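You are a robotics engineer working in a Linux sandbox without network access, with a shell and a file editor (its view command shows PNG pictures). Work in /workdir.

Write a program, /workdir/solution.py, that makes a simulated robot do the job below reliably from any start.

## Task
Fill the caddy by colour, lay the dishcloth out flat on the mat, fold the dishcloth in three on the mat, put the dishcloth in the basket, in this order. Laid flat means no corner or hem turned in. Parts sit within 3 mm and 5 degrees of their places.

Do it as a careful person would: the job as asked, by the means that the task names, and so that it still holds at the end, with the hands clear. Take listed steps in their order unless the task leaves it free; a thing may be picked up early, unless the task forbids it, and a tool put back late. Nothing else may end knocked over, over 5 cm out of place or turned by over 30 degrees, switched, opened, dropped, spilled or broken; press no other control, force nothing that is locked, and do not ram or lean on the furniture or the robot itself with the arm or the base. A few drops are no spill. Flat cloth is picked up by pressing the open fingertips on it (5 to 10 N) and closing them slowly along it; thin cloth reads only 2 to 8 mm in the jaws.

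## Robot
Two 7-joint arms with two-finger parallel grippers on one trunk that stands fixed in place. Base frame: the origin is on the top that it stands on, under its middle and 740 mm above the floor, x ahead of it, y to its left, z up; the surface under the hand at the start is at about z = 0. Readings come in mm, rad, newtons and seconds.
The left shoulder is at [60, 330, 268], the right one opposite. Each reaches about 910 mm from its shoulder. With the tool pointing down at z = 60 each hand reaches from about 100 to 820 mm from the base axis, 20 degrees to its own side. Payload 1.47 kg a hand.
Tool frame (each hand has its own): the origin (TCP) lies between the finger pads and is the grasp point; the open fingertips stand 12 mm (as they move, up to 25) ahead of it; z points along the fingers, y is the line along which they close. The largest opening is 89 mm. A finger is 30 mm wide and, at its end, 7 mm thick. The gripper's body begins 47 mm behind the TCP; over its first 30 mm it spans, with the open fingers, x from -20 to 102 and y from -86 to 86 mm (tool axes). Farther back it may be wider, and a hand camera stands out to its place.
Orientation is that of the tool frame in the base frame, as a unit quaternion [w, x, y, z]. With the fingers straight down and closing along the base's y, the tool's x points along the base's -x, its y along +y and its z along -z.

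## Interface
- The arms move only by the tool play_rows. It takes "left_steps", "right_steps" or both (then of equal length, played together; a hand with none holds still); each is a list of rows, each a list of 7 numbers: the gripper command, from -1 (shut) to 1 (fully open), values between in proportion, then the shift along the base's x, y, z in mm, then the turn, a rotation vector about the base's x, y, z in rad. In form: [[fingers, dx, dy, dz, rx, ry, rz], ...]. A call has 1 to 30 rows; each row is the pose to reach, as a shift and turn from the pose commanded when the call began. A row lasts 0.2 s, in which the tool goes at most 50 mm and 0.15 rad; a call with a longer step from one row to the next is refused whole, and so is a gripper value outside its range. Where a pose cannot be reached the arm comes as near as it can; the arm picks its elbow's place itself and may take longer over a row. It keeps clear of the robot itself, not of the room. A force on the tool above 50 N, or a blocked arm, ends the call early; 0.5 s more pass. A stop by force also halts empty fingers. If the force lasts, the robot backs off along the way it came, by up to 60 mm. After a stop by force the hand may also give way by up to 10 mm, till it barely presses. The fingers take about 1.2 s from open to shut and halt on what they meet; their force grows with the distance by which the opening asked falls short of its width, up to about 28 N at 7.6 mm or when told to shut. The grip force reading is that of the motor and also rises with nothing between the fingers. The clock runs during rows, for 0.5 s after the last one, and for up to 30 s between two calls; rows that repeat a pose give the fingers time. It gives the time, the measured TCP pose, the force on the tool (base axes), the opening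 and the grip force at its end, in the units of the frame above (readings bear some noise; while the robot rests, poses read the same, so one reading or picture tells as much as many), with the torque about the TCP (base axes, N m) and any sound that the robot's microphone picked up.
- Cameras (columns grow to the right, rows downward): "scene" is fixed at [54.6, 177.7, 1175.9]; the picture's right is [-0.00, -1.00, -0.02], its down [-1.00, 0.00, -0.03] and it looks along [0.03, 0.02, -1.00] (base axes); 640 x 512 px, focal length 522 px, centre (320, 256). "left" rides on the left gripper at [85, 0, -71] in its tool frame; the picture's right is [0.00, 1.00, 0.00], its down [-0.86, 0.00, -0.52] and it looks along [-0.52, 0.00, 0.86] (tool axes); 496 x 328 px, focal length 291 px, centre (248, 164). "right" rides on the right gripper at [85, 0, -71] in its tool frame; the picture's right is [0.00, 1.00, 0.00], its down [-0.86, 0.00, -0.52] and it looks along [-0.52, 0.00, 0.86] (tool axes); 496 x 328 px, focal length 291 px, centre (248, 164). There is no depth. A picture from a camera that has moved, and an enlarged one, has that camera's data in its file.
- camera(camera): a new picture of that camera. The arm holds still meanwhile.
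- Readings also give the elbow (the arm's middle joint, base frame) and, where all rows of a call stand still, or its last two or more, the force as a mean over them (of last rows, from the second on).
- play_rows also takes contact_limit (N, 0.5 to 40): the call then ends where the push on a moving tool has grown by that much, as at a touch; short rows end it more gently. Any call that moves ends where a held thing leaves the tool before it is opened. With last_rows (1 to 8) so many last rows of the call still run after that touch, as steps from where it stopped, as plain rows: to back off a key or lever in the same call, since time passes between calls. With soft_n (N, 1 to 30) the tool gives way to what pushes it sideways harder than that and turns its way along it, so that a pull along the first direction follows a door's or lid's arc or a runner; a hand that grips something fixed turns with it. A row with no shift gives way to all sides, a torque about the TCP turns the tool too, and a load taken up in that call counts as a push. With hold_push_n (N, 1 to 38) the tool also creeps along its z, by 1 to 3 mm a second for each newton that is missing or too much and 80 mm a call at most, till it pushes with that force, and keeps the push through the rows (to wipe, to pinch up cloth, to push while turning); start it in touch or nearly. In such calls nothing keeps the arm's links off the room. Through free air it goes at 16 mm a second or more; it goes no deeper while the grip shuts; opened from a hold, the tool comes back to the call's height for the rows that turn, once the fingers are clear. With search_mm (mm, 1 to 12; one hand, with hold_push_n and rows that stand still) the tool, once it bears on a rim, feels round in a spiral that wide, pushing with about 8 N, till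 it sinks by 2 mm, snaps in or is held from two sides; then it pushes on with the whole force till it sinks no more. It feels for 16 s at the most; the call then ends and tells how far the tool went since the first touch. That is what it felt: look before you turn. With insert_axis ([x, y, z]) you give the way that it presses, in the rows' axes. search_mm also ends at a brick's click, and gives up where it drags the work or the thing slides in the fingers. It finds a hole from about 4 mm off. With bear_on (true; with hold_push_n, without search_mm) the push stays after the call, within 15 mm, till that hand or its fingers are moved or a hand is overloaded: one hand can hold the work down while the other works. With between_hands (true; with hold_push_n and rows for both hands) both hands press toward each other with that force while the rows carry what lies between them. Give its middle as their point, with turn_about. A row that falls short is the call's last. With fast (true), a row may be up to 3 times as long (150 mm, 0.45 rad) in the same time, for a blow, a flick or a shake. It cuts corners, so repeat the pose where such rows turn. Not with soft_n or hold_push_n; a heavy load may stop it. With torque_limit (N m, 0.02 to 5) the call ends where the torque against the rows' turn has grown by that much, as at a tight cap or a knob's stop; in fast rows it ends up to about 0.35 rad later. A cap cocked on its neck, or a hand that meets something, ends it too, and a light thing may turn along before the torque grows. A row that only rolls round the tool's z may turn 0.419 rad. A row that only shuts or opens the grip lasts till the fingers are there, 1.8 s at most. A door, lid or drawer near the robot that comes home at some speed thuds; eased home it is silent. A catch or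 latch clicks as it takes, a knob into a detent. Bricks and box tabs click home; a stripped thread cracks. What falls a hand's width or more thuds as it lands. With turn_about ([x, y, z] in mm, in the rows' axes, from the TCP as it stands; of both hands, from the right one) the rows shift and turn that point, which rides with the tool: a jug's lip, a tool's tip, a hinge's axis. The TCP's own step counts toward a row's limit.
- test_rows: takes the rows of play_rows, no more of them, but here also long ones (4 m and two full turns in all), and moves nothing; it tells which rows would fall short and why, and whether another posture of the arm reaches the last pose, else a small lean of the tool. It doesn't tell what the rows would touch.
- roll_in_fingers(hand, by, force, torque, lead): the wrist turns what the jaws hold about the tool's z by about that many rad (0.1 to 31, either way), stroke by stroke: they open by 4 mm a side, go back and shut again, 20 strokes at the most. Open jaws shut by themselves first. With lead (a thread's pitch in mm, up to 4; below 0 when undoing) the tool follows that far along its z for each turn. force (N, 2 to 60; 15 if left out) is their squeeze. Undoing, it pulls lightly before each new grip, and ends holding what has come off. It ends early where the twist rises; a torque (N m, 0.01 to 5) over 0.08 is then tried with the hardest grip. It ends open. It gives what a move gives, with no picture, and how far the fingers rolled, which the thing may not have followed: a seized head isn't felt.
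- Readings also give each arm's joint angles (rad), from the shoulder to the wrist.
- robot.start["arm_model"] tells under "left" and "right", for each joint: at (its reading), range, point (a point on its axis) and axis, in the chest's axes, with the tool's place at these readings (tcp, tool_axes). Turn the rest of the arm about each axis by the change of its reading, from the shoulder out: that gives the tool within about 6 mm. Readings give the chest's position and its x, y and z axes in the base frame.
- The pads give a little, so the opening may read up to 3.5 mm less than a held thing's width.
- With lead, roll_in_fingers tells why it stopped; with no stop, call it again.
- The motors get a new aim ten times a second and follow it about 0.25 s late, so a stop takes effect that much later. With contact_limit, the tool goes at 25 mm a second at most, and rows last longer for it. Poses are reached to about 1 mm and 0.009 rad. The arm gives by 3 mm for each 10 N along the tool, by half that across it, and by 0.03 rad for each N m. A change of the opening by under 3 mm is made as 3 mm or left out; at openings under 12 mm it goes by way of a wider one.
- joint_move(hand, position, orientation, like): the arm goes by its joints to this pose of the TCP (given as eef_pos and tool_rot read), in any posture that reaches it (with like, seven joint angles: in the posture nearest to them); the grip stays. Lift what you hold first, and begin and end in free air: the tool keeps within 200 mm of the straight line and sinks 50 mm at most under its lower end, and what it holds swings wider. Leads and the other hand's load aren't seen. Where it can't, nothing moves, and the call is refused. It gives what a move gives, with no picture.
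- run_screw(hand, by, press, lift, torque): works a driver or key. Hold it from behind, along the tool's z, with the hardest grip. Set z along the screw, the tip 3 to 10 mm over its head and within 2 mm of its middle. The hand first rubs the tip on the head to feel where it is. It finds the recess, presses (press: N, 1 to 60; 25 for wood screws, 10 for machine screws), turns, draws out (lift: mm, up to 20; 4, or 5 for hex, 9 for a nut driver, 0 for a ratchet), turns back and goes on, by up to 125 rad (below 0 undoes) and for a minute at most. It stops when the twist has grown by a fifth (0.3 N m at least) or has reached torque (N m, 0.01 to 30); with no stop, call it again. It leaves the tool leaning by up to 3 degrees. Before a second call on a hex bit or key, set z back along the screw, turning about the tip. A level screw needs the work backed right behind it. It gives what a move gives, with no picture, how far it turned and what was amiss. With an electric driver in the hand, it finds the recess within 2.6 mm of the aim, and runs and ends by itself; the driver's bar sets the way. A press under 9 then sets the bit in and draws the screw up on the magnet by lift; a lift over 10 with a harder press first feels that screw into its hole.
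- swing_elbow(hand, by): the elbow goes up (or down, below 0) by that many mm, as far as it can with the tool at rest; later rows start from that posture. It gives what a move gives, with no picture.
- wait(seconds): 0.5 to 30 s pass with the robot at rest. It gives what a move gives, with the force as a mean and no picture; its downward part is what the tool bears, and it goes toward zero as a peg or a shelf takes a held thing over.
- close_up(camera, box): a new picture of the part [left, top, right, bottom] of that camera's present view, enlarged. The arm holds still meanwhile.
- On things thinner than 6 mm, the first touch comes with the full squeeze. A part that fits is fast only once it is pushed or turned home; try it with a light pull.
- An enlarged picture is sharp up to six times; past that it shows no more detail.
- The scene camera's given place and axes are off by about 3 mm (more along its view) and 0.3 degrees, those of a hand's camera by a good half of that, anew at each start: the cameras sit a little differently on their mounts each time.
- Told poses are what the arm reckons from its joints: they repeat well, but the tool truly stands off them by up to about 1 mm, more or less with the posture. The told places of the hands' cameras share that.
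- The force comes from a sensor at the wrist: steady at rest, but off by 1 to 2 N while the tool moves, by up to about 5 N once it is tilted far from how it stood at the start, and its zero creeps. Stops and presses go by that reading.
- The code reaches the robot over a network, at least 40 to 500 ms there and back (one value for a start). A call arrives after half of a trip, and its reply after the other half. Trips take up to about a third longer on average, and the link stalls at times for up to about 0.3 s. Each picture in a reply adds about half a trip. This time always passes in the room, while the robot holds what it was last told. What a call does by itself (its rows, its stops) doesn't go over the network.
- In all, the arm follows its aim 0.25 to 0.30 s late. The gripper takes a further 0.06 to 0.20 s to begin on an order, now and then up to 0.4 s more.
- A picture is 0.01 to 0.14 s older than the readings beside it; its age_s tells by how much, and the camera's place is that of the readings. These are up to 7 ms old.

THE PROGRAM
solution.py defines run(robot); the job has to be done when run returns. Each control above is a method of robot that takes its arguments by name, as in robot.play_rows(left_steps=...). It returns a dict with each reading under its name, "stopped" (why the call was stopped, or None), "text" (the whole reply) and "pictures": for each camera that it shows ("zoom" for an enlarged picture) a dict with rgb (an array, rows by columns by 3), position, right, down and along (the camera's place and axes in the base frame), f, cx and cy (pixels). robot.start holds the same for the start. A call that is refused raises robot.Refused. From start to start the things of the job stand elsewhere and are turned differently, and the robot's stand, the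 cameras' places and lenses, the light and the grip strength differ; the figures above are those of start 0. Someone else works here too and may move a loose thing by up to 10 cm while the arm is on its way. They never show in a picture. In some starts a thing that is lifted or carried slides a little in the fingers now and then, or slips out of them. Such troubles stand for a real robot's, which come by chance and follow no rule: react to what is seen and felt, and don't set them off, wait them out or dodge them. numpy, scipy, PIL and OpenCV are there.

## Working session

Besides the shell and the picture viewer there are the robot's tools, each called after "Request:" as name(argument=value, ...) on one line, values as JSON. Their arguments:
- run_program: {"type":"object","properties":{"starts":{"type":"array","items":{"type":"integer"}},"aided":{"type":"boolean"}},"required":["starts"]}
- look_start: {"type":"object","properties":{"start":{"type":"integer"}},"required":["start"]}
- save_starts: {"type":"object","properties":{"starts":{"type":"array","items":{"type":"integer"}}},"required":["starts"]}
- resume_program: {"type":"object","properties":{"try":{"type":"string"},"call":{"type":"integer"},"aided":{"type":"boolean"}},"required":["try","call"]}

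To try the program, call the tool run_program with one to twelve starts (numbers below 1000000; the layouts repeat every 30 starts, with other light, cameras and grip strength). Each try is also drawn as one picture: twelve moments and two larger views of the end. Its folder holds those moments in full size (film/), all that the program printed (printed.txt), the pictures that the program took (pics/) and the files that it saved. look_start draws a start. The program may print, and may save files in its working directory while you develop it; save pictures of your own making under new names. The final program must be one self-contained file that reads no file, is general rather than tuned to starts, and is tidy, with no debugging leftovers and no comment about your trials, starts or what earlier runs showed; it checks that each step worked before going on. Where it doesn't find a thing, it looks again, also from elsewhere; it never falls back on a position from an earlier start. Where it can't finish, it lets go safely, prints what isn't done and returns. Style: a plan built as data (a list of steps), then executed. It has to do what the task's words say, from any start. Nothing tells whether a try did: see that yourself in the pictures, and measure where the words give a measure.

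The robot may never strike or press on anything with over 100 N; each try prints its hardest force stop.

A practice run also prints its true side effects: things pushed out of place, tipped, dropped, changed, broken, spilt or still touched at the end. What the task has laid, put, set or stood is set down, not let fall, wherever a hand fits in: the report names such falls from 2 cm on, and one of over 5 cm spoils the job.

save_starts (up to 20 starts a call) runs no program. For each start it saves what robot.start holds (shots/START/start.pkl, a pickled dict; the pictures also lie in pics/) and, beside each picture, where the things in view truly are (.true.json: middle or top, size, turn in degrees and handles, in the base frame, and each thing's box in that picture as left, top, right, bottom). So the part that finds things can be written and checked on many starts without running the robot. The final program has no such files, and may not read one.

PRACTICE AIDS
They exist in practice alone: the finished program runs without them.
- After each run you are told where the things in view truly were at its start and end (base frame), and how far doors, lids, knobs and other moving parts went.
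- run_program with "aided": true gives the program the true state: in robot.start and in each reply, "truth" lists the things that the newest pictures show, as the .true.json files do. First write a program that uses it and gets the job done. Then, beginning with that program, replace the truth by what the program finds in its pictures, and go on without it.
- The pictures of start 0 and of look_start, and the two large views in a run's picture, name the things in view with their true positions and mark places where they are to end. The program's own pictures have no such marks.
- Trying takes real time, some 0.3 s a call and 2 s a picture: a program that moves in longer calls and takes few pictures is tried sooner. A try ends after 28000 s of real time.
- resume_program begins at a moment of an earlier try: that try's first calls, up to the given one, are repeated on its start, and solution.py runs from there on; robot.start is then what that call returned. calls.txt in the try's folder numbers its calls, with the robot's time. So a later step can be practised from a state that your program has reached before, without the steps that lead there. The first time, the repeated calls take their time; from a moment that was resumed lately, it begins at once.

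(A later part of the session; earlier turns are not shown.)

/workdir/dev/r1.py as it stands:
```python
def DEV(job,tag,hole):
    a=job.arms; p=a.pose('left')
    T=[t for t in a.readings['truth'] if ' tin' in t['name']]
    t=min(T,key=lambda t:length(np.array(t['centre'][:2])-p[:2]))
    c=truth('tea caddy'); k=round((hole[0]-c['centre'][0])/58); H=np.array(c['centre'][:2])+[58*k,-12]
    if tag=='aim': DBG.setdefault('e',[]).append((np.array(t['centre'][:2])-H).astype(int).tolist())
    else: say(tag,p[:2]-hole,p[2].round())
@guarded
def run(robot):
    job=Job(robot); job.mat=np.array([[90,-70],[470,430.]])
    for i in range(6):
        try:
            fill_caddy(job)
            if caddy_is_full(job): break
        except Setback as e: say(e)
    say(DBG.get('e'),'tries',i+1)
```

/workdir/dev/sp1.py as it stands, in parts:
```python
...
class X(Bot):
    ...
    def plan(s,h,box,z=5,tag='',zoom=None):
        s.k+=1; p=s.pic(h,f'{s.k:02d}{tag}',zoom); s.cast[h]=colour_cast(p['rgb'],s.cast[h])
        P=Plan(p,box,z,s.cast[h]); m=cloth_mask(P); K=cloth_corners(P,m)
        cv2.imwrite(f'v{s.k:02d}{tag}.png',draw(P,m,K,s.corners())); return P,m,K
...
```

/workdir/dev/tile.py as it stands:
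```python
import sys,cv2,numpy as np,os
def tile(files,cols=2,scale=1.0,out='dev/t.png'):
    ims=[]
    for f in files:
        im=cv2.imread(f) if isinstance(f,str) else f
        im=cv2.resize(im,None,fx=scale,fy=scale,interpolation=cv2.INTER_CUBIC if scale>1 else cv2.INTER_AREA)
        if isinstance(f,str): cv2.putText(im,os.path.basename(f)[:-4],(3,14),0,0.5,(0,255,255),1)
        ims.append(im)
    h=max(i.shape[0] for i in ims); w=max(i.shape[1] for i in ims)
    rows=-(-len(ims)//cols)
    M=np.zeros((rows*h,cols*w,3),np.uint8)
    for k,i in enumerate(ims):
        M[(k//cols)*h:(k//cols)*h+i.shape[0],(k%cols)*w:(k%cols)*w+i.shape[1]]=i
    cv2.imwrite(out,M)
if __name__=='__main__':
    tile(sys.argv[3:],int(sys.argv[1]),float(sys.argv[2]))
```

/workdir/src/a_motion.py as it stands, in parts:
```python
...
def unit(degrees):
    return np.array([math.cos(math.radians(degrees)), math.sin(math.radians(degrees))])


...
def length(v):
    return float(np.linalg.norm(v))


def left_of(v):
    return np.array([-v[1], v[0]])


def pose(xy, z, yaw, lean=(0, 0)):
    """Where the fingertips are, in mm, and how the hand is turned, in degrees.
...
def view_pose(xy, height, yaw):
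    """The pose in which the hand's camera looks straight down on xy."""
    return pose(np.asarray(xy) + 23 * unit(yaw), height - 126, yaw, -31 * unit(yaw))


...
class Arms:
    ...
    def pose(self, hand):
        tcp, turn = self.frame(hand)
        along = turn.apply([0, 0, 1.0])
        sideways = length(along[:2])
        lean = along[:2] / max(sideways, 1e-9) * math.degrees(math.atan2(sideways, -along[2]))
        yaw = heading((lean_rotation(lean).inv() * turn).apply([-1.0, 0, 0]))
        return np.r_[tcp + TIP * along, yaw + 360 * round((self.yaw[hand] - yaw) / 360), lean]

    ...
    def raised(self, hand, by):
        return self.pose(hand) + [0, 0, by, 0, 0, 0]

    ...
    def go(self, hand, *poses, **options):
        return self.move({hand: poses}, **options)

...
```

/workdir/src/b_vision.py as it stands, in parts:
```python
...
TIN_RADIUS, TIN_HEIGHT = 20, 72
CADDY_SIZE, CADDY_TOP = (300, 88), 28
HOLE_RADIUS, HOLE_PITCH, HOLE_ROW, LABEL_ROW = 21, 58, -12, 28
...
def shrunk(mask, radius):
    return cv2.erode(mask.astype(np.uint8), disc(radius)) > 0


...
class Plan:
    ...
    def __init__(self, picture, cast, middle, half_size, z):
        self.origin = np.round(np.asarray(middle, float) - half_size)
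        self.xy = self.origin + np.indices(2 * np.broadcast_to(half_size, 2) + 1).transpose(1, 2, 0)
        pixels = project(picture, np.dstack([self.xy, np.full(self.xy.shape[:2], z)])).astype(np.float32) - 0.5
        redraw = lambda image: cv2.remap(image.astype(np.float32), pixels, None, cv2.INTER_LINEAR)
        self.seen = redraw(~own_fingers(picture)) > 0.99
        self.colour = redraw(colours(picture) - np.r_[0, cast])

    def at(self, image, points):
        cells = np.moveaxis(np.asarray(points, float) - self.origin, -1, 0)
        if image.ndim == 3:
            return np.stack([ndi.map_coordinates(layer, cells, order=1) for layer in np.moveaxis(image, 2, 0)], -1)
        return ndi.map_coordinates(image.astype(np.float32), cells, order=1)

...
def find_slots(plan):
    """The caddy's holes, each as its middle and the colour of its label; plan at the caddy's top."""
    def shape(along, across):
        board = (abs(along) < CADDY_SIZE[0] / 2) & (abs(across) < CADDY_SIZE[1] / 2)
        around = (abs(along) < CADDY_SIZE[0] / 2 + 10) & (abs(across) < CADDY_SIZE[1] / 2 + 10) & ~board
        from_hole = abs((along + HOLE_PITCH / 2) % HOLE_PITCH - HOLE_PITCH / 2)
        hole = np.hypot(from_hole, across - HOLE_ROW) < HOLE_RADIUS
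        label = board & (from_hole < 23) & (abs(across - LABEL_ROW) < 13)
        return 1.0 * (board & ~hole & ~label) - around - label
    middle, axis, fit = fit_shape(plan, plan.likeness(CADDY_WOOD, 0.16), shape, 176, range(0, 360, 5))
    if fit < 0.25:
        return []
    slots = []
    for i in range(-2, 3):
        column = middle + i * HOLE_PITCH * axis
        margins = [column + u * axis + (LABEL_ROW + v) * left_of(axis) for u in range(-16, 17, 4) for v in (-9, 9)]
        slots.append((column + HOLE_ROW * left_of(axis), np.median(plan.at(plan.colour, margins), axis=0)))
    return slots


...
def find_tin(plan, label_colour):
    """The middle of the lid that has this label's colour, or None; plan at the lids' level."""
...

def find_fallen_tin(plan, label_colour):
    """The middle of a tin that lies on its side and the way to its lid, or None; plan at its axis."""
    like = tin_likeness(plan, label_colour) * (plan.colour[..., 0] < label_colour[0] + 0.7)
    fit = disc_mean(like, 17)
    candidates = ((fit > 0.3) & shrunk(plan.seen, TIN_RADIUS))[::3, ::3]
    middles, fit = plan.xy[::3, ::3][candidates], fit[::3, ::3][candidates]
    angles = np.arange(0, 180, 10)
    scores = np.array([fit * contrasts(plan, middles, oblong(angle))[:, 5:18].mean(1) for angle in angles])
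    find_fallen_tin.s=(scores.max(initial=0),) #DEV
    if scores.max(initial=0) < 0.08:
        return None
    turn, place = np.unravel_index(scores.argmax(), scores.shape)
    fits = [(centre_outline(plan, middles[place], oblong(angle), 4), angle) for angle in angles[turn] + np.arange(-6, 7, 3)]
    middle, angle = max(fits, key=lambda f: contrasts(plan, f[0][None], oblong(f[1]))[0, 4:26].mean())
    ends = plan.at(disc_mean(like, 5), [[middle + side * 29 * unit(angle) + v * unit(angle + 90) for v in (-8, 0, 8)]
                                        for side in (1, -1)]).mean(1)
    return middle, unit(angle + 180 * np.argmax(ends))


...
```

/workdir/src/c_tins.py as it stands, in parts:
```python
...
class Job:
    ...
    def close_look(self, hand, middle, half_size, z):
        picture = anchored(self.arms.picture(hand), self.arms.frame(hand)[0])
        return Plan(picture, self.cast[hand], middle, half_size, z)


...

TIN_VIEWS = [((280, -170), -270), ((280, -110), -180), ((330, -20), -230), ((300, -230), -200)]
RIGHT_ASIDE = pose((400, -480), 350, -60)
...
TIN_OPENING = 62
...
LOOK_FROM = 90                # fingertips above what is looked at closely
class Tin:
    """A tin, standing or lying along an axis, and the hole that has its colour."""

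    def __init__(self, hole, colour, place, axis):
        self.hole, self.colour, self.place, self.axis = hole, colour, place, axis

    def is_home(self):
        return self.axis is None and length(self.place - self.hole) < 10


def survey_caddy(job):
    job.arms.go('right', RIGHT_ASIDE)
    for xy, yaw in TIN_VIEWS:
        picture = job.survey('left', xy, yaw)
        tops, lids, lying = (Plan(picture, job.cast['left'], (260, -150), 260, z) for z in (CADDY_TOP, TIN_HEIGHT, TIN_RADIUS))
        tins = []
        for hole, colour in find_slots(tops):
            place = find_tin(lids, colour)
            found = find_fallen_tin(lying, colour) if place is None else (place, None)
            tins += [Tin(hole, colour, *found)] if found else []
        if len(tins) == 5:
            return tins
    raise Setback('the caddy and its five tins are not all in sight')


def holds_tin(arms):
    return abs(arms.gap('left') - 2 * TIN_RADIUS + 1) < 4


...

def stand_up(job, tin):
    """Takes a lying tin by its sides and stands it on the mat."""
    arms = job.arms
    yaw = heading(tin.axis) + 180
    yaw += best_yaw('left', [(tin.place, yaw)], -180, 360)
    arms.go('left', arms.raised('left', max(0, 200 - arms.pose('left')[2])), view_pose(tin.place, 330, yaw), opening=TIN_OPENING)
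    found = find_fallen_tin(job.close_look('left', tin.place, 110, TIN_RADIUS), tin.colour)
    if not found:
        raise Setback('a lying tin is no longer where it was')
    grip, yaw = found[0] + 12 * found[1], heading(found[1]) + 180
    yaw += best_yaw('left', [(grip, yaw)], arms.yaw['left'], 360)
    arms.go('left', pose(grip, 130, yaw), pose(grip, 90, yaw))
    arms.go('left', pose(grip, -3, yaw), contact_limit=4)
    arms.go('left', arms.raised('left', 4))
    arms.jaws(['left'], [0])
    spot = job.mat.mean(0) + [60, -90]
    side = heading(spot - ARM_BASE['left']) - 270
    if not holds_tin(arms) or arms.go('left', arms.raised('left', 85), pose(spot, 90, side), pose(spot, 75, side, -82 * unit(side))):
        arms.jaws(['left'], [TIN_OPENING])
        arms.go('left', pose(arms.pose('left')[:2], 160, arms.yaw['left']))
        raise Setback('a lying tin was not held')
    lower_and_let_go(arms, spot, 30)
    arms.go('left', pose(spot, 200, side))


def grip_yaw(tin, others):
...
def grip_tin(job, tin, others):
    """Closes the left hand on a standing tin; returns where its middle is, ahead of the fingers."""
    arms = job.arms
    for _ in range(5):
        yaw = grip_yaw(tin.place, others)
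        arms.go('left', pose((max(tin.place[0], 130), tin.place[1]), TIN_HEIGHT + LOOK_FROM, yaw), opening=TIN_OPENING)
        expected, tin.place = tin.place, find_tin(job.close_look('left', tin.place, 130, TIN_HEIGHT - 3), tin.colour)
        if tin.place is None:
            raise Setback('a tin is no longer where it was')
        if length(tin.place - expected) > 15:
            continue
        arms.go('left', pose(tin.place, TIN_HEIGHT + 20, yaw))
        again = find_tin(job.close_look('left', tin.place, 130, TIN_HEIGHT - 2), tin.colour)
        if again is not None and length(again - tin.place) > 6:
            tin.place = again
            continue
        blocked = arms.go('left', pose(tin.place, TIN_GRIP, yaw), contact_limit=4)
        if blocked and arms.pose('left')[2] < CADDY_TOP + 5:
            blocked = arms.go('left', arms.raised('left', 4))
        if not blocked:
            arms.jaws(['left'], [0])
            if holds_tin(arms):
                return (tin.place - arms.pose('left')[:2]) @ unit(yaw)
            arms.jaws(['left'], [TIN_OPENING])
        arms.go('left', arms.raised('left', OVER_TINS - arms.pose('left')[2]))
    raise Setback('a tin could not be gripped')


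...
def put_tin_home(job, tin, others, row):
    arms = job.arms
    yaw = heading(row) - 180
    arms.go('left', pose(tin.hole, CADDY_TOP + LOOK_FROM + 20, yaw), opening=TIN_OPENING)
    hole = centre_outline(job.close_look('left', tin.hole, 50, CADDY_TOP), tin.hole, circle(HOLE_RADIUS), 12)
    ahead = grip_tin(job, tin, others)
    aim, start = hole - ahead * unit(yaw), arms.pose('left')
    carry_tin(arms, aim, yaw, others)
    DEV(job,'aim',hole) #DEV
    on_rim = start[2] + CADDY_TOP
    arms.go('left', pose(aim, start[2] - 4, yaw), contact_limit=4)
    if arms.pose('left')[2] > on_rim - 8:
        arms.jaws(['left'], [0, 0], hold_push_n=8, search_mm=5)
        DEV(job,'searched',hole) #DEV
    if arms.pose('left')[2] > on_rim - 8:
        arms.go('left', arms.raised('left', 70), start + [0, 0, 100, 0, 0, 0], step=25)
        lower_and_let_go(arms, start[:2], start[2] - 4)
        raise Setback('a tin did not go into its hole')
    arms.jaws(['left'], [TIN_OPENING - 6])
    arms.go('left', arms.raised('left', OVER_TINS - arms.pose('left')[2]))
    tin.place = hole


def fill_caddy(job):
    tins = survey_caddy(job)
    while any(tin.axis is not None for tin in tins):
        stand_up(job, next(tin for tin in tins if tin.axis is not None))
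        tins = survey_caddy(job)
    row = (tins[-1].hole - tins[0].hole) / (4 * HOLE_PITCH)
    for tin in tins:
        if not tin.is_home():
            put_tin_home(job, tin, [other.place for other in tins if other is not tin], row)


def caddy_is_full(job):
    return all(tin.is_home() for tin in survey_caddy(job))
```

Request:
run_program(starts=[5,6], aided=true)

```text
start 5: the program ran to its end; ended at 170 s after 119 calls; force stops 0; side effects: none; picture: runs/022_start5/film.png
truly, at the start (base frame, mm): mint tin middle [222.0, -122.0, 36.0], turned 128.0 degrees; assam tin middle [435.0, -123.0, 36.0], turned 44.0 degrees; rooibos tin middle [113.0, -135.0, 36.0], turned 165.0 degrees; camomile tin middle [361.0, -123.0, 36.0], turned 69.0 degrees; jasmine tin middle [288.0, -120.0, 36.0], turned 89.0 degrees; dishcloth middle [225.0, 587.0, 23.0], its own corners [[100.0, 503.0, 9.0], [345.0, 540.0, 13.0], [349.0, 674.0, 9.0], [98.0, 652.0, 9.0]], 32% lying open; mat top [280.0, 180.0, 3.0], turned 90.0 degrees; cloth basket top [198.0, 589.0, 8.0], turned 92.0 degrees; basket middle [198.0, 589.0, 21.0], turned 92.0 degrees; tea caddy middle [295.0, -225.0, 14.0], turned 90.0 degrees
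truly, at the end (base frame, mm): mint tin middle [412.0, -238.0, 42.0], turned 130.0 degrees; assam tin middle [353.0, -237.0, 42.0], turned 45.0 degrees; rooibos tin middle [296.0, -238.0, 42.0], turned 167.0 degrees; camomile tin middle [237.0, -238.0, 42.0], turned 70.0 degrees; jasmine tin middle [180.0, -238.0, 42.0], turned 90.0 degrees; dishcloth middle [225.0, 587.0, 23.0], its own corners [[100.0, 503.0, 9.0], [345.0, 540.0, 13.0], [349.0, 674.0, 9.0], [98.0, 652.0, 9.0]], 32% lying open; cloth basket top [198.0, 589.0, 8.0], turned 92.0 degrees; tea caddy middle [295.0, -225.0, 14.0], turned 90.0 degrees
119 [[1, 0], [0, 0], [0, 0], [1, 0], [1, -1]] tries 1

start 6: the program ran to its end; ended at 161 s after 115 calls; force stops 0; side effects: none; picture: runs/022_start6/film.png
truly, at the start (base frame, mm): mint tin middle [222.0, -125.0, 36.0], turned 125.0 degrees; assam tin middle [445.0, -128.0, 36.0], turned 51.0 degrees; rooibos tin middle [139.0, -134.0, 36.0], turned 157.0 degrees; camomile tin middle [369.0, -125.0, 36.0], turned 65.0 degrees; jasmine tin middle [293.0, -134.0, 36.0], turned 101.0 degrees; dishcloth middle [253.0, 607.0, 23.0], its own corners [[153.0, 495.0, 9.0], [382.0, 591.0, 13.0], [353.0, 721.0, 9.0], [115.0, 638.0, 9.0]], 32% lying open; cloth basket top [227.0, 602.0, 8.0], turned 106.0 degrees; basket middle [227.0, 602.0, 21.0], turned 106.0 degrees; tea caddy middle [295.0, -225.0, 14.0], turned 90.0 degrees
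truly, at the end (base frame, mm): mint tin middle [411.0, -237.0, 42.0], turned 125.0 degrees; assam tin middle [352.0, -237.0, 42.0], turned 50.0 degrees; rooibos tin middle [295.0, -237.0, 42.0], turned 157.0 degrees; camomile tin middle [235.0, -238.0, 42.0], turned 65.0 degrees; jasmine tin middle [179.0, -237.0, 42.0], turned 101.0 degrees; dishcloth middle [253.0, 607.0, 23.0], its own corners [[153.0, 495.0, 9.0], [382.0, 591.0, 13.0], [353.0, 721.0, 9.0], [115.0, 638.0, 9.0]], 32% lying open; cloth basket top [227.0, 602.0, 8.0], turned 106.0 degrees; tea caddy middle [295.0, -225.0, 14.0], turned 90.0 degrees
115 [[0, -1], [0, -1], [0, -1], [-1, 0], [1, 0]] tries 1
```

```bash
cd /workdir; grep -h slide runs/022_*/log.txt | awk '{printf "%s ",$4}'; cat src/a_motion.py src/b_vision.py src/c_tins.py dev/dbg.py dev/r1.py > solution.py
```

```text
0.0 0.0 0.0 0.0 0.0 0.0 0.0 0.0 0.0 0.0 0.0 0.0 0.0 0.0 0.0 0.0 0.0 0.0 0.0 0.0 0.0 0.0 0.0 0.0 0.0 0.0 0.0 0.0 0.0 0.0 0.0 0.0 0.0 0.0 0.0 0.0 0.0 0.0 0.0 0.0 0.0 0.0 0.0 0.0 0.0 0.0 0.0 0.0 
```

Request:
resume_program(try="021_start6", call=77, aided=true)

```text
start 6: the program ran to its end; ended at 260 s after 73 calls; force stops 0; side effects: none; picture: runs/023_start6/film.png
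truly, at the start (base frame, mm): mint tin middle [222.0, -125.0, 36.0], turned 125.0 degrees; assam tin middle [445.0, -128.0, 36.0], turned 51.0 degrees; rooibos tin middle [139.0, -134.0, 36.0], turned 157.0 degrees; camomile tin middle [369.0, -125.0, 36.0], turned 65.0 degrees; jasmine tin middle [293.0, -134.0, 36.0], turned 101.0 degrees; dishcloth middle [253.0, 607.0, 23.0], its own corners [[153.0, 495.0, 9.0], [382.0, 591.0, 13.0], [353.0, 721.0, 9.0], [115.0, 638.0, 9.0]], 32% lying open; cloth basket top [227.0, 602.0, 8.0], turned 106.0 degrees; basket middle [227.0, 602.0, 21.0], turned 106.0 degrees; tea caddy middle [295.0, -225.0, 14.0], turned 90.0 degrees
truly, at the end (base frame, mm): mint tin middle [410.0, -238.0, 42.0], turned 125.0 degrees; assam tin middle [356.0, 112.0, 39.0], turned -176.0 degrees; rooibos tin middle [294.0, -238.0, 42.0], turned 157.0 degrees; camomile tin middle [235.0, -238.0, 42.0], turned 64.0 degrees; jasmine tin middle [179.0, -238.0, 42.0], turned 101.0 degrees; dishcloth middle [253.0, 607.0, 23.0], its own corners [[153.0, 495.0, 9.0], [382.0, 591.0, 13.0], [353.0, 721.0, 9.0], [115.0, 638.0, 9.0]], 32% lying open; cloth basket top [227.0, 602.0, 8.0], turned 106.0 degrees; tea caddy middle [295.0, -225.0, 14.0], turned 90.0 degrees
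19 WALL left 0 [ 256.9 -109.8  413.8 -180.2   31.3   -0.1]
28 a lying tin was not held
35 a lying tin is no longer where it was
48 a lying tin was not held
53 a lying tin is no longer where it was
60 a lying tin is no longer where it was
73 a lying tin was not held
73 None tries 6
```

```bash
cd /workdir; grep -v ' pic ' runs/023_start6/log.txt | awk '$1<=28' | cut -c1-150; python3 dev/tile.py 3 1 $(ls runs/023_start6/0*.png | head -6)
```

```text
  1 109.4 move right [ 399.8 -479.7  349.9  -60.     0.1   -0.1] F [ 0.4  0.  -0.2] gap 88.8
  2 110.2 move left [ 280.  -146.5  413.1 -270.1   -0.3  -30.9] F [-0.4 -0.2 -0.2] gap 88.8
  4 118.1 move left [437.2 -75.3 204.8 -96.6   4.4  29.9] F [-0.4 -0.5  0.2] gap 62.0
  6 120.2 move left [442.4 -42.1  90.3 -97.1  -0.1  -0.2] F [-0.4 -0.4 -0.3] gap 62.0
  7 124.9 STOP stopped in row 3 (left hand): the force on the tool changed by as much as was asked; the commanded pose now li
  7 124.9 move left [443.1 -40.9  -1.7 -97.2   0.2   0.2] F [-0.7  0.3  0.7] gap 62.0
  8 125.8 move left [442.3 -40.7   2.1 -97.1   0.2   0.2] F [-0.5 -0.2 -0.2] gap 62.0
  9 127.7 jaws left [442.2 -40.9   2.4 -97.1   0.2   0.2] F [-0.3  0.  -0.2] gap 39.2 
 11 138.2 move left [ 340.7   90.5   74.4 -310.6  -53.4  -62.5] F [-0.1  0.  -1.3] gap 39.2
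 12 140.2 STOP stopped in row 1 (left hand): the force on the tool changed by as much as was asked; the commanded pose now li
 12 140.2 move left [ 339.9   90.2   52.3 -310.6  -53.4  -62.4] F [-0.4  0.7  0.8] gap 39.2
 13 141.4 jaws left [ 339.8   90.2   52.2 -310.7  -53.6  -62.3] F [-0.1  0.  -0.4] gap 56.0 
 14 142.5 move left [ 339.9   89.5  119.7 -310.7  -53.4  -62.2] F [-0.2 -0.2 -0.7] gap 56.0
 15 145.7 move left [ 339.9   89.6  200.3 -310.8    0.2    0.2] F [-0.4 -0.5 -0.5] gap 56.0
 16 146.6 move right [ 399.6 -480.1  349.8  -60.     0.1   -0.1] F [ 0.3  0.2 -0.6] gap 88.8
 17 148.8 move left [ 280.1 -146.6  414.1 -269.7   -0.1  -31. ] F [-0.6  0.1 -0.4] gap 88.8
 19 154.3 WALL left 0 [ 256.9 -109.8  413.8 -180.2   31.3   -0.1]
 19 154.3 move left [ 256.9 -109.8  413.8 -180.2   31.3   -0.1] F [-0.7  0.  -0.4] gap 88.8
 21 158.4 move left [ 329.6 -195.5  203.3 -179.9   30.9    0. ] F [-0.4  0.3 -0.6] gap 62.0
 23 160.6 move left [ 364.6 -205.2   90.8 -180.1    0.1   -0. ] F [-0.3 -0.1 -0.3] gap 62.0
 24 164.4 STOP stopped in row 2 (left hand): the force on the tool changed by as much as was asked; the commanded pose now li
 24 164.4 move left [ 363.8 -205.    24.9 -180.1    0.2   -0.1] F [-0.8  0.9  1.2] gap 62.0
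 25 165.5 move left [ 363.4 -205.5   28.6 -180.1    0.2   -0. ] F [-0.4  0.2 -0.2] gap 62.0
 26 167.3 jaws left [ 363.6 -205.4   28.6 -180.1    0.2   -0. ] F [-0.2  0.3 -0.1] gap 0.0 
 27 169.1 jaws left [ 363.8 -205.    28.1 -180.1    0.2   -0. ] F [-0.4 -0.1  0. ] gap 61.6 
 28 170.4 move left [ 363.5 -205.1  159.6 -180.    -0.3   -0.1] F [-0.3 -0.3 -0.7] gap 61.6
 28 170.4 a lying tin was not held
```

View /workdir/dev/t.png

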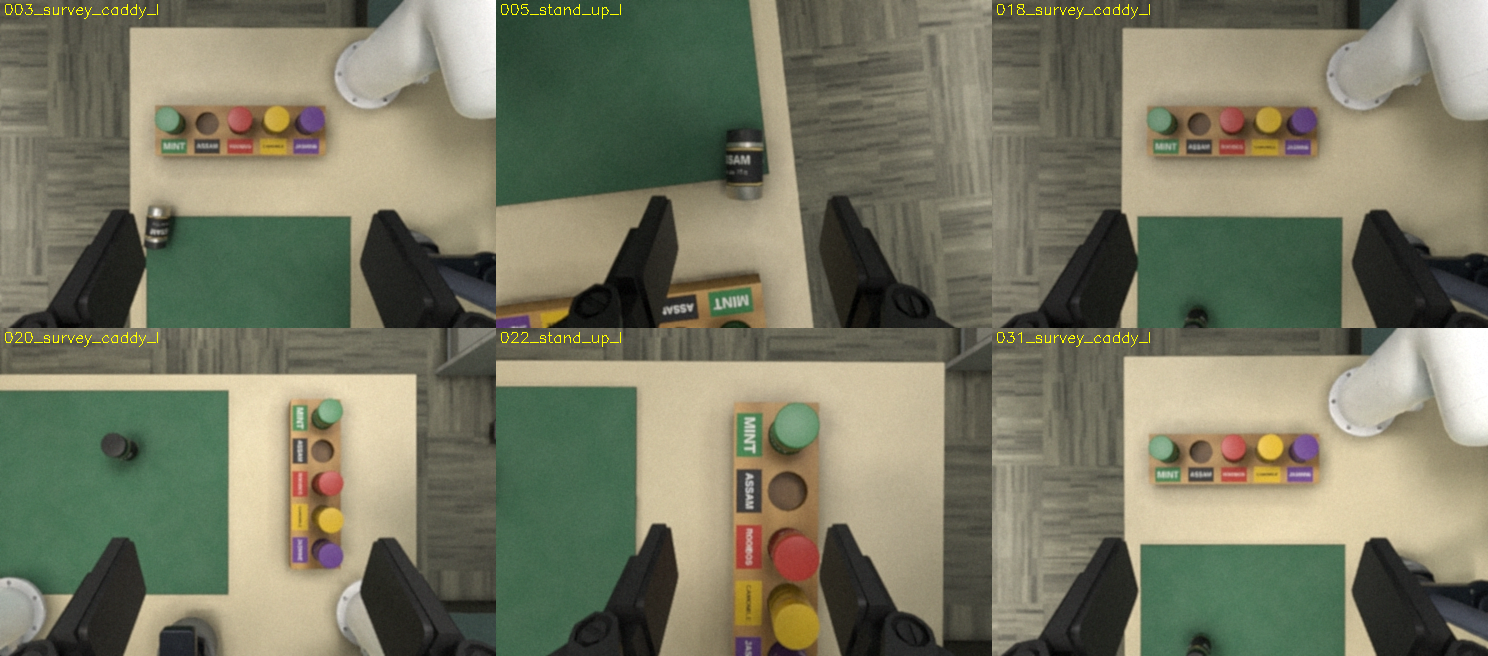

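```bash
cd /workdir; python3 - <<'E'
s=open('src/b_vision.py').read()
s=s.replace("def find_fallen_tin(plan, label_colour):","def find_fallen_tin(plan, label_colour, label):")
s=s.replace("""    candidates = ((fit > 0.3) & shrunk(plan.seen, TIN_RADIUS))[::3, ::3]
""","""    candidates = ((fit > 0.3) & shrunk(plan.seen, TIN_RADIUS) & (np.linalg.norm(plan.xy - label, axis=2) > 25))[::3, ::3]
""").replace("if scores.max(initial=0) < 0.08:","if scores.max(initial=0) < 0.1:")
s=s.replace('''each as its middle and the colour of its label;''','''each as its middle and the place and colour of its label;''')
s=s.replace("""        slots.append((column + HOLE_ROW * left_of(axis), np.median(plan.at(plan.colour, margins), axis=0)))""","""        slots.append((column + HOLE_ROW * left_of(axis), column + LABEL_ROW * left_of(axis),
                      np.median(plan.at(plan.colour, margins), axis=0)))""")
open('src/b_vision.py','w').write(s)
s=open('src/c_tins.py').read()
s=s.replace("[((280, -170), -270), ((280, -110), -180), ((330, -20), -230), ((300, -230), -200)]","[((280, -160), -270), ((340, -90), -255), ((240, -90), -275), ((320, -220), -245)]")
s=s.replace("""    def __init__(self, hole, colour, place, axis):
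        self.hole, self.colour, self.place, self.axis = hole, colour, place, axis
""","""    def __init__(self, hole, label, colour, place, axis):
        self.hole, self.label, self.colour, self.place, self.axis = hole, label, colour, place, axis
""")
s=s.replace("(260, -150), 260, z)","(260, -130), (260, 290), z)")
s=s.replace("""        for hole, colour in find_slots(tops):
            place = find_tin(lids, colour)
            found = find_fallen_tin(lying, colour) if place is None else (place, None)
            tins += [Tin(hole, colour, *found)] if found else []""","""        for hole, label, colour in find_slots(tops):
            place = find_tin(lids, colour)
            found = find_fallen_tin(lying, colour, label) if place is None else (place, None)
            tins += [Tin(hole, label, colour, *found)] if found else []""")
s=s.replace("def stand_up(job, tin):","def stand_up(job, tin, others):")
s=s.replace("""    arms.go('left', arms.raised('left', max(0, 200 - arms.pose('left')[2])), view_pose(tin.place, 330, yaw), opening=TIN_OPENING)
    found = find_fallen_tin(job.close_look('left', tin.place, 110, TIN_RADIUS), tin.colour)""","""    hover(arms, tin.place - 25 * tin.axis, TIN_HEIGHT + LOOK_FROM, yaw)
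    found = find_fallen_tin(job.close_look('left', tin.place, 110, TIN_RADIUS), tin.colour, tin.label)""")
s=s.replace("""    spot = job.mat.mean(0) + [60, -90]
""","""    spots = [job.mat[0] + [x, 60] for x in (240, 170, 310)]
    spot = max(spots, key=lambda spot: min(130, *(length(spot - other) for other in others)))
""")
s=s.replace("def holds_tin(arms):","""def hover(arms, xy, z, yaw):
    arms.go('left', pose((max(xy[0], 130), xy[1]), z, yaw), opening=TIN_OPENING)


def holds_tin(arms):""")
s=s.replace("arms.go('left', pose((max(tin.place[0], 130), tin.place[1]), TIN_HEIGHT + LOOK_FROM, yaw), opening=TIN_OPENING)","hover(arms, tin.place, TIN_HEIGHT + LOOK_FROM, yaw)")
s=s.replace("arms.go('left', pose(tin.hole, CADDY_TOP + LOOK_FROM + 20, yaw), opening=TIN_OPENING)","hover(arms, tin.hole, CADDY_TOP + LOOK_FROM + 20, yaw)")
a=s.index("def fill_caddy"); b=s.index("def caddy_is_full")
s=s[:a]+'''def fill_caddy(job):
    tins = survey_caddy(job)
    others = lambda tin: [other.place for other in tins if other is not tin]
    for tin in tins:
        if tin.axis is not None:
            stand_up(job, tin, others(tin))
    row = (tins[-1].hole - tins[0].hole) / (4 * HOLE_PITCH)
    for tin in tins:
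        if not tin.is_home():
            put_tin_home(job, tin, others(tin), row)


'''+s[b:]
s=s.replace("""    arms.go('left', pose(spot, 200, side))
""","""    arms.go('left', pose(spot, 200, side))
    tin.place, tin.axis = spot + 22 * unit(side), None
""")
open('src/c_tins.py','w').write(s)
E
cat src/a_motion.py src/b_vision.py src/c_tins.py dev/dbg.py dev/r1.py > solution.py
```

```text
(no output)
```

Request:
resume_program(try="021_start6", call=77, aided=true)

```text
start 6: the program ran to its end; ended at 201 s after 41 calls; force stops 0; side effects: none; picture: runs/024_start6/film.png
truly, at the start (base frame, mm): mint tin middle [222.0, -125.0, 36.0], turned 125.0 degrees; assam tin middle [445.0, -128.0, 36.0], turned 51.0 degrees; rooibos tin middle [139.0, -134.0, 36.0], turned 157.0 degrees; camomile tin middle [369.0, -125.0, 36.0], turned 65.0 degrees; jasmine tin middle [293.0, -134.0, 36.0], turned 101.0 degrees; dishcloth middle [253.0, 607.0, 23.0], its own corners [[153.0, 495.0, 9.0], [382.0, 591.0, 13.0], [353.0, 721.0, 9.0], [115.0, 638.0, 9.0]], 32% lying open; cloth basket top [227.0, 602.0, 8.0], turned 106.0 degrees; basket middle [227.0, 602.0, 21.0], turned 106.0 degrees; tea caddy middle [295.0, -225.0, 14.0], turned 90.0 degrees
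truly, at the end (base frame, mm): mint tin middle [419.0, -231.0, 42.0], turned 126.0 degrees; assam tin middle [363.0, -229.0, 42.0], turned 172.0 degrees; rooibos tin middle [303.0, -234.0, 42.0], turned 158.0 degrees; camomile tin middle [244.0, -235.0, 42.0], turned 65.0 degrees; jasmine tin middle [186.0, -236.0, 42.0], turned 102.0 degrees; dishcloth middle [253.0, 607.0, 23.0], its own corners [[153.0, 495.0, 9.0], [382.0, 591.0, 13.0], [353.0, 721.0, 9.0], [115.0, 638.0, 9.0]], 32% lying open; cloth basket top [227.0, 602.0, 8.0], turned 106.0 degrees; tea caddy middle [303.0, -220.0, 14.0], turned 91.0 degrees
36 searched [9.6 9. ] 29.0
41 [[2, -1]] tries 1
```

```bash
cd /workdir; for d in runs/021_start1 runs/021_start6 runs/022_start5 runs/024_start6; do echo $d $(stat -c %y $d/solution.py | cut -c12-19) $(stat -c %y $d/film.png | cut -c12-19) $(ls -t --time-style=full-iso -l $d/*.pkl | awk '{print $7}' | cut -c1-8 | sed -n '1p;$p'); done; cat dev/e10.py | head -120
```

```text
runs/021_start1 07:02:36 00:00:00 07:07:20 07:02:51
runs/021_start6 07:02:36 00:00:00 07:05:44 07:02:54
runs/022_start5 07:19:28 00:00:00 07:24:48 07:19:45
runs/024_start6 07:34:54 00:00:00 07:38:27 07:35:00
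HANDS=('left','right')
def ang(v): return math.degrees(math.atan2(v[1],v[0]))
def near_yaw(yaw,to): return to+(yaw-to+90)%180-90
def hem(b,h,q,inw):
    p=b.pic(h); P=Plan(p,(q[0]-70,q[0]+70,q[1]-70,q[1]+70),5,colour_cast(p['rgb'])); m=cloth_mask(P)
    for t in np.arange(35,-40,-0.5):
        r=P.px(q+inw*t).round().astype(int)
        if not m[r[0],r[1]]: return q+inw*t
    return q
def run(robot):
    b=Bot(robot)
    b.go2(pose((400,420),250,-120),pose((300,-300),300,0),grip=40)
    sites=[((455,355),180),((330,352),-90),((458,270),180),((260,348),-90),((464,190),180),((468,110),180),((470,35),180)]
    V=[(36,46,0),(36,46,3),(28,38,4),(46,56,0),(45,40,0),(22,32,5),(28,38,2)]
    import random; random.seed(time.time()); random.shuffle(V)
    for k,((q,a),(L,wd,th)) in enumerate(zip(sites,V)):
        inw=unit(a); q=np.array(q,float); yaw=near_yaw(a+90,-135)
        b.go('left',pose(q+unit(yaw)*25,100,yaw),grip=wd); q=hem(b,'left',q,inw)
        c=q+inw*(L-wd/2-25*math.sin(math.radians(th)))
        b.go('left',pose(c,60,yaw,inw*th)); b.go('left',pose(c,32,yaw,inw*th))
        t0=b.last['time']; b.still('left',[wd]*3,hold_push_n=7); z0=b.pos('left')[2]
        b.still('left',list(np.linspace(wd,0,8)[1:]),hold_push_n=7); g0=b.gap('left'); z1=b.pos('left')[2]; t1=b.last['time']
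        b.go('left',up(b.pose('left'),8),hold=2); b.go('left',up(b.pose('left'),15))
        print(k,(L,wd,th),'z',z0,z1,'dt %.1f'%(t1-t0),'gap',g0,b.gap('left')); b.pic('left',f'p{k}_{L}_{wd}_{th}',[124,100,372,264])
        b.go('left',pose(c-inw*5,35,yaw,inw*th)); b.still('left',[12,30]); b.go('left',up(b.pose('left'),60))
    b.go2(pose((380,520),200,b.yaw['left']),pose((318,150),410,0,(-21,0)),grip=89); b.pic('right','s'); b.show('s')
```

```bash
cd /workdir; cat dev/e9.py; for r in 013 014 015 016; do echo == $r; head -c 900 runs/${r}_start26/printed.txt; ls runs/${r}_start26/*.png | xargs -n1 basename | tr '\n' ' '; done; sed -n '/^def run/,$p' runs/015_start26/solution.py | head -50
```

```text
import random
HANDS=('left','right')
def ang(v): return math.degrees(math.atan2(v[1],v[0]))
def fit_yaw(h,yaw,xy):
    az=azim(h,xy); return (yaw-az)%360-360+az
def near_yaw(yaw,to): return to+(yaw-to+90)%180-90
def pinch2(b,S,push=7,n=5):
    """S: hand -> (xy,yaw,width)"""
    P=lambda z:{h:[pose(S[h][0],z,S[h][1])] for h in S}
    for h in S: b.grip[h]=gcmd(S[h][2])
    b.path(P(100)); b.path(P(32))
    def still(fr):
        rep=b.take(b.r.play_rows(**{h+'_steps':[[gcmd(S[h][2]*f),0,0,0,0,0,0] for f in fr] for h in S},hold_push_n=push))
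        if rep['stopped']: print('STOP',rep['stopped'])
    still([1]*3); still(np.linspace(1,0,n+1)[1:])
    for h in S: b.grip[h]=-1.0
    g0=[b.gap(h) for h in S]; z=[b.pos(h)[2] for h in S]
    b.path({h:[up(b.pose(h),6)] for h in S},hold=2)
    b.path({h:[up(b.pose(h),25)] for h in S})
    print('  z',z,'gaps',g0,[b.gap(h) for h in S])
    return [h for h in S if b.gap(h)<0.6]
def survey(b,name):
    b.go2(pose((380,520),200,b.yaw['left']),pose((318,150),410,0,(-21,0)),grip=89)
    b.pic('right',name); b.show(name); return b.corners()
def run(robot):
    b = Bot(robot); v=which(robot); random.seed(v)
    C=b.corners(); yb=b.thing('basket')['yaw']-90
    u=unit(yb); w=unit(yb+90)
    b.go2(pose(C[1][:2],200,yb),pose((380,-160),300,0))
    p=C[1][:2]-14*u+16*w
    if not b.pinch('left',p,8,yb,n=4): return
    T=np.array([275,165.])
    b.go('left',pose(p,110,yb),pose(T+[15,60],80,-50),pose(T,32,-50),step=35)
    b.still('left',[30]); b.go('left',up(b.pose('left'),120))
    b.go('left',look((300,370),400,-20),grip=89); b.pic('left','a'); b.show('a'); C=b.corners()
    a2=ang(C[1][:2]-C[2][:2])-45; a1=ang(C[2][:2]-C[1][:2])+45
    S={'left':(C[2][:2]+unit(a2)*18,near_yaw(a2+90,-110),40),'right':(C[1][:2]+unit(a1)*18,near_yaw(a1+90,0),40)}
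    if pinch2(b,S): return
    yl=S['left'][1]+(135-a2%360); yr=S['right'][1]+45-a1; d=np.linalg.norm(C[1][:2]-C[2][:2])-15; d=max(d,222)
    b.path({'left':[pose((440,250),200,yl),pose((440,130),200,yl),pose((440,-10),60,yl),pose((440,-35),34,yl)],
            'right':[pose((440-d,170),200,yr,(-10,0)),pose((440-d,110),200,yr,(-10,0)),pose((440-d,-10),60,yr),pose((440-d,-35),34,yr)]},step=30)
    b.still(HANDS,[12,30]); b.path({h:[up(b.pose(h),100)] for h in HANDS})
    for it in range(3):
        C=survey(b,f's{it}')
        far=sorted(range(4),key=lambda i:-C[i][0])[:2]; far.sort(key=lambda i:-C[i][1])
        if abs(far[0]-far[1])==2: return
        e=C[far[0]][:2]-C[far[1]][:2]; e/=np.linalg.norm(e); nn=np.array([-e[1],e[0]])
        S={}; tag={}
        for h,i,al in (('left',far[0],-e),('right',far[1],e)):
            kind=random.choice(['hem','hem','diag','side']); L=random.choice([16,22,28])+(8 if kind=='diag' else 0); wd=L+10
            inw={'hem':nn,'side':al,'diag':(nn+al)/2**.5}[kind]
            q=C[i][:2]+inw*(L-wd/2)+{'hem':al*12,'side':nn*12,'diag':0}[kind]
            S[h]=(q,near_yaw(ang(inw)+90,-135 if h=='left' else -100),wd); tag[h]=f'{kind}{L}'
        print(tag)
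        b.path({h:[pose(S[h][0],200,S[h][1])] for h in S})
        bad=pinch2(b,S)
        if bad:
            print('FAIL',bad); b.path({h:[up(b.pose(h),-20)] for h in S}); b.still(HANDS,[30]); b.path({h:[up(b.pose(h),100)] for h in HANDS}); continue
        for h in HANDS: b.pic(h,f'g{it}{h[0]}_{tag[h]}')
        span=np.linalg.norm(S['left'][0]-S['right'][0]); ya=-38; rot=90-ang(e)
        W=[(470,300),(540,300),(540,150),(470,60),(330,45),(205,34)]
        b.path({'left':[pose((x,ya+span),z,S['left'][1]+rot,need_lean('left',(x,ya+span),z)) for x,z in W],'right':[pose((x,ya),z,S['right'][1]+rot) for x,z in W]},step=30)
        b.still(HANDS,[12,30])
        b.go2(*[free(h,b.pos(h)[:2],110,b.yaw[h]) for h in HANDS])
        for h in HANDS: b.pic(h,f'r{it}{h[0]}_{tag[h]}')
    survey(b,'s3')
== 013
 t=100.3 left [451.2 361.5  28.4 -87.6  -0.2  -0. ] F [-0.6 -0.4  2.8] gap 44.1 gf 0.6
 t=102.1 left [449.9 361.8  28.9 -87.6  -0.1  -0.1] F [-4.4 -0.4  6.4] gap 36.8 gf 3.3
[456. 371.   4.]
 t=103.9 left [449.6 361.6  29.6 -87.6   0.   -0.2] F [-3.3 -0.4  5. ] gap 28.4 gf 1.6
[460. 370.   4.]
 t=105.7 left [450.4 361.4  29.8 -87.6  -0.2   0.2] F [-3.5  0.   6.6] gap 22.3 gf 1.9
[461. 369.   4.]
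 t=107.7 left [451.5 361.5  29.8 -87.6   0.4   0.1] F [-1.6 -0.8  7.4] gap 13.6 gf 0.4
[459. 369.   4.]
 t=109.5 left [451.1 361.5  29.7 -87.6   0.3   0.2] F [-2.5 -0.5  6.1] gap 11.6 gf 0.2
[459. 369.   4.]
 t=115.9 left [451.5 361.5  29.  -87.7   0.3   0. ] F [-1.6 -0.7  7.3] gap 0.0 gf 0.9
[459. 369.   4.]
STOP stopped in row 3 (left hand): the held thing left the tool; the commanded pose is now the measured one
 t=118.5 left [449.3 361.4  56.9 -87.6   0.3   0.2] F [-0.6 -0.4  0.2] gap 0.0 gf film.png p0.png p1.png p2.png p3.png p4.png p5.png p6.png p7.png p8.png p9.png pa.png pb.png == 014
brushed [[455, 371, 4], [476, -44, 17], [201, -49, 17], [174, 339, 18]] sides [416. 275. 389. 283.] open 1.0 top 19.0
pressed [[455, 371, 4], [477, -44, 16], [201, -49, 17], [174, 339, 18]] sides [416. 276. 389. 283.] open 0.99 top 19.0
SHORT right [ 441.2  -10.2   60.  -135.     0.     0. ] [ 440.1   -9.8   50.5 -135.    -0.1    0.1] [ 0.8  0.4 -0.1  2.1  0.1  0.7 -0.1]
pressed [[455, 371, 4], [477, -44, 16], [201, -49, 17], [174, 339, 18]] sides [416. 276. 389. 283.] open 1.0 top 19.0
brushed [[455, 371, 4], [477, -44, 16], [192, -64, 19], [174, 339, 18]] sides [416. 286. 403. 283.] open 1.0 top 19.0
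STOP stopped in row 5 (right hand): the force on the tool passed its limit at 50 N (the readings are from after the stop); the commanded pose is now the measured one
pressed [[455, 371, 4], [477, -44, 16], [192, -64, 19], [174, 339, 18]] sides [416. 286. 403. 283.] open 1.0 top 19.0
STOP sfilm.png p1a.png p1b.png p1c.png p1d.png p2a.png p2b.png p2c.png p2d.png == 015
SHORT left [460.8 355.   37.  -90.1  -4.5  -0.3] [457.2 355.2  32.2 -90.1  -5.1  -0.2] [-0.2  0.2  0.1  2.4 -0.   0.6  1.5]
0 (22, 32, 5) z 27.6 29.0 dt 10.6 gap 2.0 1.2
STOP stopped in row 3 (left hand): the held thing left the tool; the commanded pose is now the measured one
1 (36, 46, 3) z 27.2 29.0 dt 5.1 gap 0.0 0.0
SHORT left [447.  269.7  38.1 -90.2   0.5  -0. ] [442.  269.7  33.3 -90.2  -0.3   0. ] [-0.1  0.1  0.2  2.5 -0.1  0.5  1.8]
2 (45, 40, 0) z 28.4 30.1 dt 6.9 gap 2.3 2.3
WALL left 2 [ 262.3  340.9   95.3 -171.9   -1.    -0.3] [ 0.  -0.8 -0.1  3.1 -0.1  0.9  0.2]
STOP stopped in row 13 (left hand): the arm was blocked (upper arm on something outside); the commanded pose is now the measured one
WALL left 29 [ 260.4  328.4   60.3 -179.8   -0.2   -0.3] [ 0.2 -0.7 -0.4  3.2 -0.4  0.7  0.2]
3 (36, 46, 0) z 26.9 29.5 dt 5.4 gap 2.3 2.3
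WALL left -4 [ 259.6  333.6   95.  -180.1  film.png p0_22_32_5.png p1_36_46_3.png p2_45_40_0.png p3_36_46_0.png p4_46_56_0.png p5_28_38_4.png p6_28_38_2.png s.png == 016
0 (45, 40, 0) z 28.6 29.3 dt 5.5 gap 2.3 2.3
STOP stopped in row 3 (left hand): the held thing left the tool; the commanded pose is now the measured one
1 (22, 32, 5) z 29.2 28.8 dt 6.2 gap 0.0 0.0
2 (36, 46, 0) z 27.3 28.9 dt 5.2 gap 2.3 2.3
WALL left 2 [ 266.8  340.5   97.9 -170.8   -0.2   -0.1] [ 0.1 -0.8 -0.1  3.1 -0.1  0.9  0.2]
STOP stopped in row 12 (left hand): the arm was blocked (upper arm on something outside); the commanded pose is now the measured one
WALL left 26 [ 260.4  334.    60.1 -180.1   -0.1   -4.1] [ 0.2 -0.7 -0.4  3.2 -0.3  0.7  0.1]
3 (28, 38, 4) z 28.0 28.9 dt 5.2 gap 0.9 0.9
WALL left -8 [ 260.1  338.4   94.2 -180.1   -0.    -3.8] [ 0.3 -1.  -0.6  3.1 -0.5  1.   0.3]
4 (36, 46, 3) z 26.4 28.7 dt 6.1 gap 2.3 2.3
5 (46, 56, 0) z 25.9 29.2 dt 5.5 gap 2.3 2.3
6 (28, 38, 2) z 27.1 26.0 dt 10.4 gap 5.5 2.3
s [[481, 373, 1], [521, -31, 2], [241, -27, 19], [207, 334, 16film.png p0_45_40_0.png p1_22_32_5.png p2_36_46_0.png p3_28_38_4.png p4_36_46_3.png p5_46_56_0.png p6_28_38_2.png s.png def run(robot):
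    b=Bot(robot)
    b.go2(pose((400,420),250,-120),pose((300,-300),300,0),grip=40)
    sites=[((455,355),180),((330,352),-90),((458,270),180),((260,348),-90),((464,190),180),((468,110),180),((470,35),180)]
    V=[(36,46,0),(36,46,3),(28,38,4),(46,56,0),(45,40,0),(22,32,5),(28,38,2)]
    import random; random.seed(time.time()); random.shuffle(V)
    for k,((q,a),(L,wd,th)) in enumerate(zip(sites,V)):
        inw=unit(a); q=np.array(q,float); yaw=near_yaw(a+90,-135)
        b.go('left',pose(q+unit(yaw)*25,100,yaw),grip=wd); q=hem(b,'left',q,inw)
        c=q+inw*(L-wd/2-25*math.sin(math.radians(th)))
        b.go('left',pose(c,60,yaw,inw*th)); b.go('left',pose(c,32,yaw,inw*th))
        t0=b.last['time']; b.still('left',[wd]*3,hold_push_n=7); z0=b.pos('left')[2]
        b.still('left',list(np.linspace(wd,0,8)[1:]),hold_push_n=7); g0=b.gap('left'); z1=b.pos('left')[2]; t1=b.last['time']
        b.go('left',up(b.pose('left'),8),hold=2); b.go('left',up(b.pose('left'),15))
        print(k,(L,wd,th),'z',z0,z1,'dt %.1f'%(t1-t0),'gap',g0,b.gap('left')); b.pic('left',f'p{k}_{L}_{wd}_{th}',[124,100,372,264])
        b.go('left',pose(c-inw*5,35,yaw,inw*th)); b.still('left',[12,30]); b.go('left',up(b.pose('left'),60))
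    b.go2(pose((380,520),200,b.yaw['left']),pose((318,150),410,0,(-21,0)),grip=89); b.pic('right','s'); b.show('s')
```

```bash
cd /workdir; sed -n '/^def run/,$p' runs/014_start26/solution.py; python3 dev/tile.py 4 0.75 runs/014_start26/p1?.png runs/014_start26/p2?.png runs/016_start26/s.png runs/016_start26/p0*.png runs/016_start26/p2*.png runs/016_start26/p4*.png
```

```text
def run(robot):
    b=Bot(robot); C=np.array([[455, 371, 4], [473, -42, 19], [201, -49, 17], [174, 339, 18]],float)
    b.go2(pose((400,420),250,-120),pose((380,-40),200,0),grip=0)
    Z=[124,60,372,224]
    for i,inw,yaw in ((1,135,45-180),(2,45,-45)):
        c=C[i][:2]; u=unit(inw)
        b.go('right',pose(c+u*45,120,yaw)); b.go('right',pose(c+u*45,60,yaw)); b.pic('right',f'p{i}a')
        b.go('right',pose(c+u*45,32,yaw),pose(c-u*25,32,yaw),pose(c-u*25,60,yaw),pose(c+u*45,60,yaw),step=12); b.pic('right',f'p{i}b'); b.show('brushed')
        b.go('right',pose(c+u*45,32,yaw),pose(c+u*3,32,yaw),step=12); b.still('right',[0]*8,hold_push_n=10)
        b.go('right',pose(c+u*3,60,yaw),pose(c+u*45,60,yaw)); b.pic('right',f'p{i}c'); b.show('pressed')
        b.go('right',pose(c+u*45,32,yaw),pose(c+u*14,32,yaw),step=12); b.still('right',[0]*8,hold_push_n=20)
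        b.go('right',pose(c+u*14,60,yaw),pose(c+u*45,60,yaw)); b.pic('right',f'p{i}d'); b.show('pressed')
        b.go('right',pose(c+u*45,120,yaw))
```

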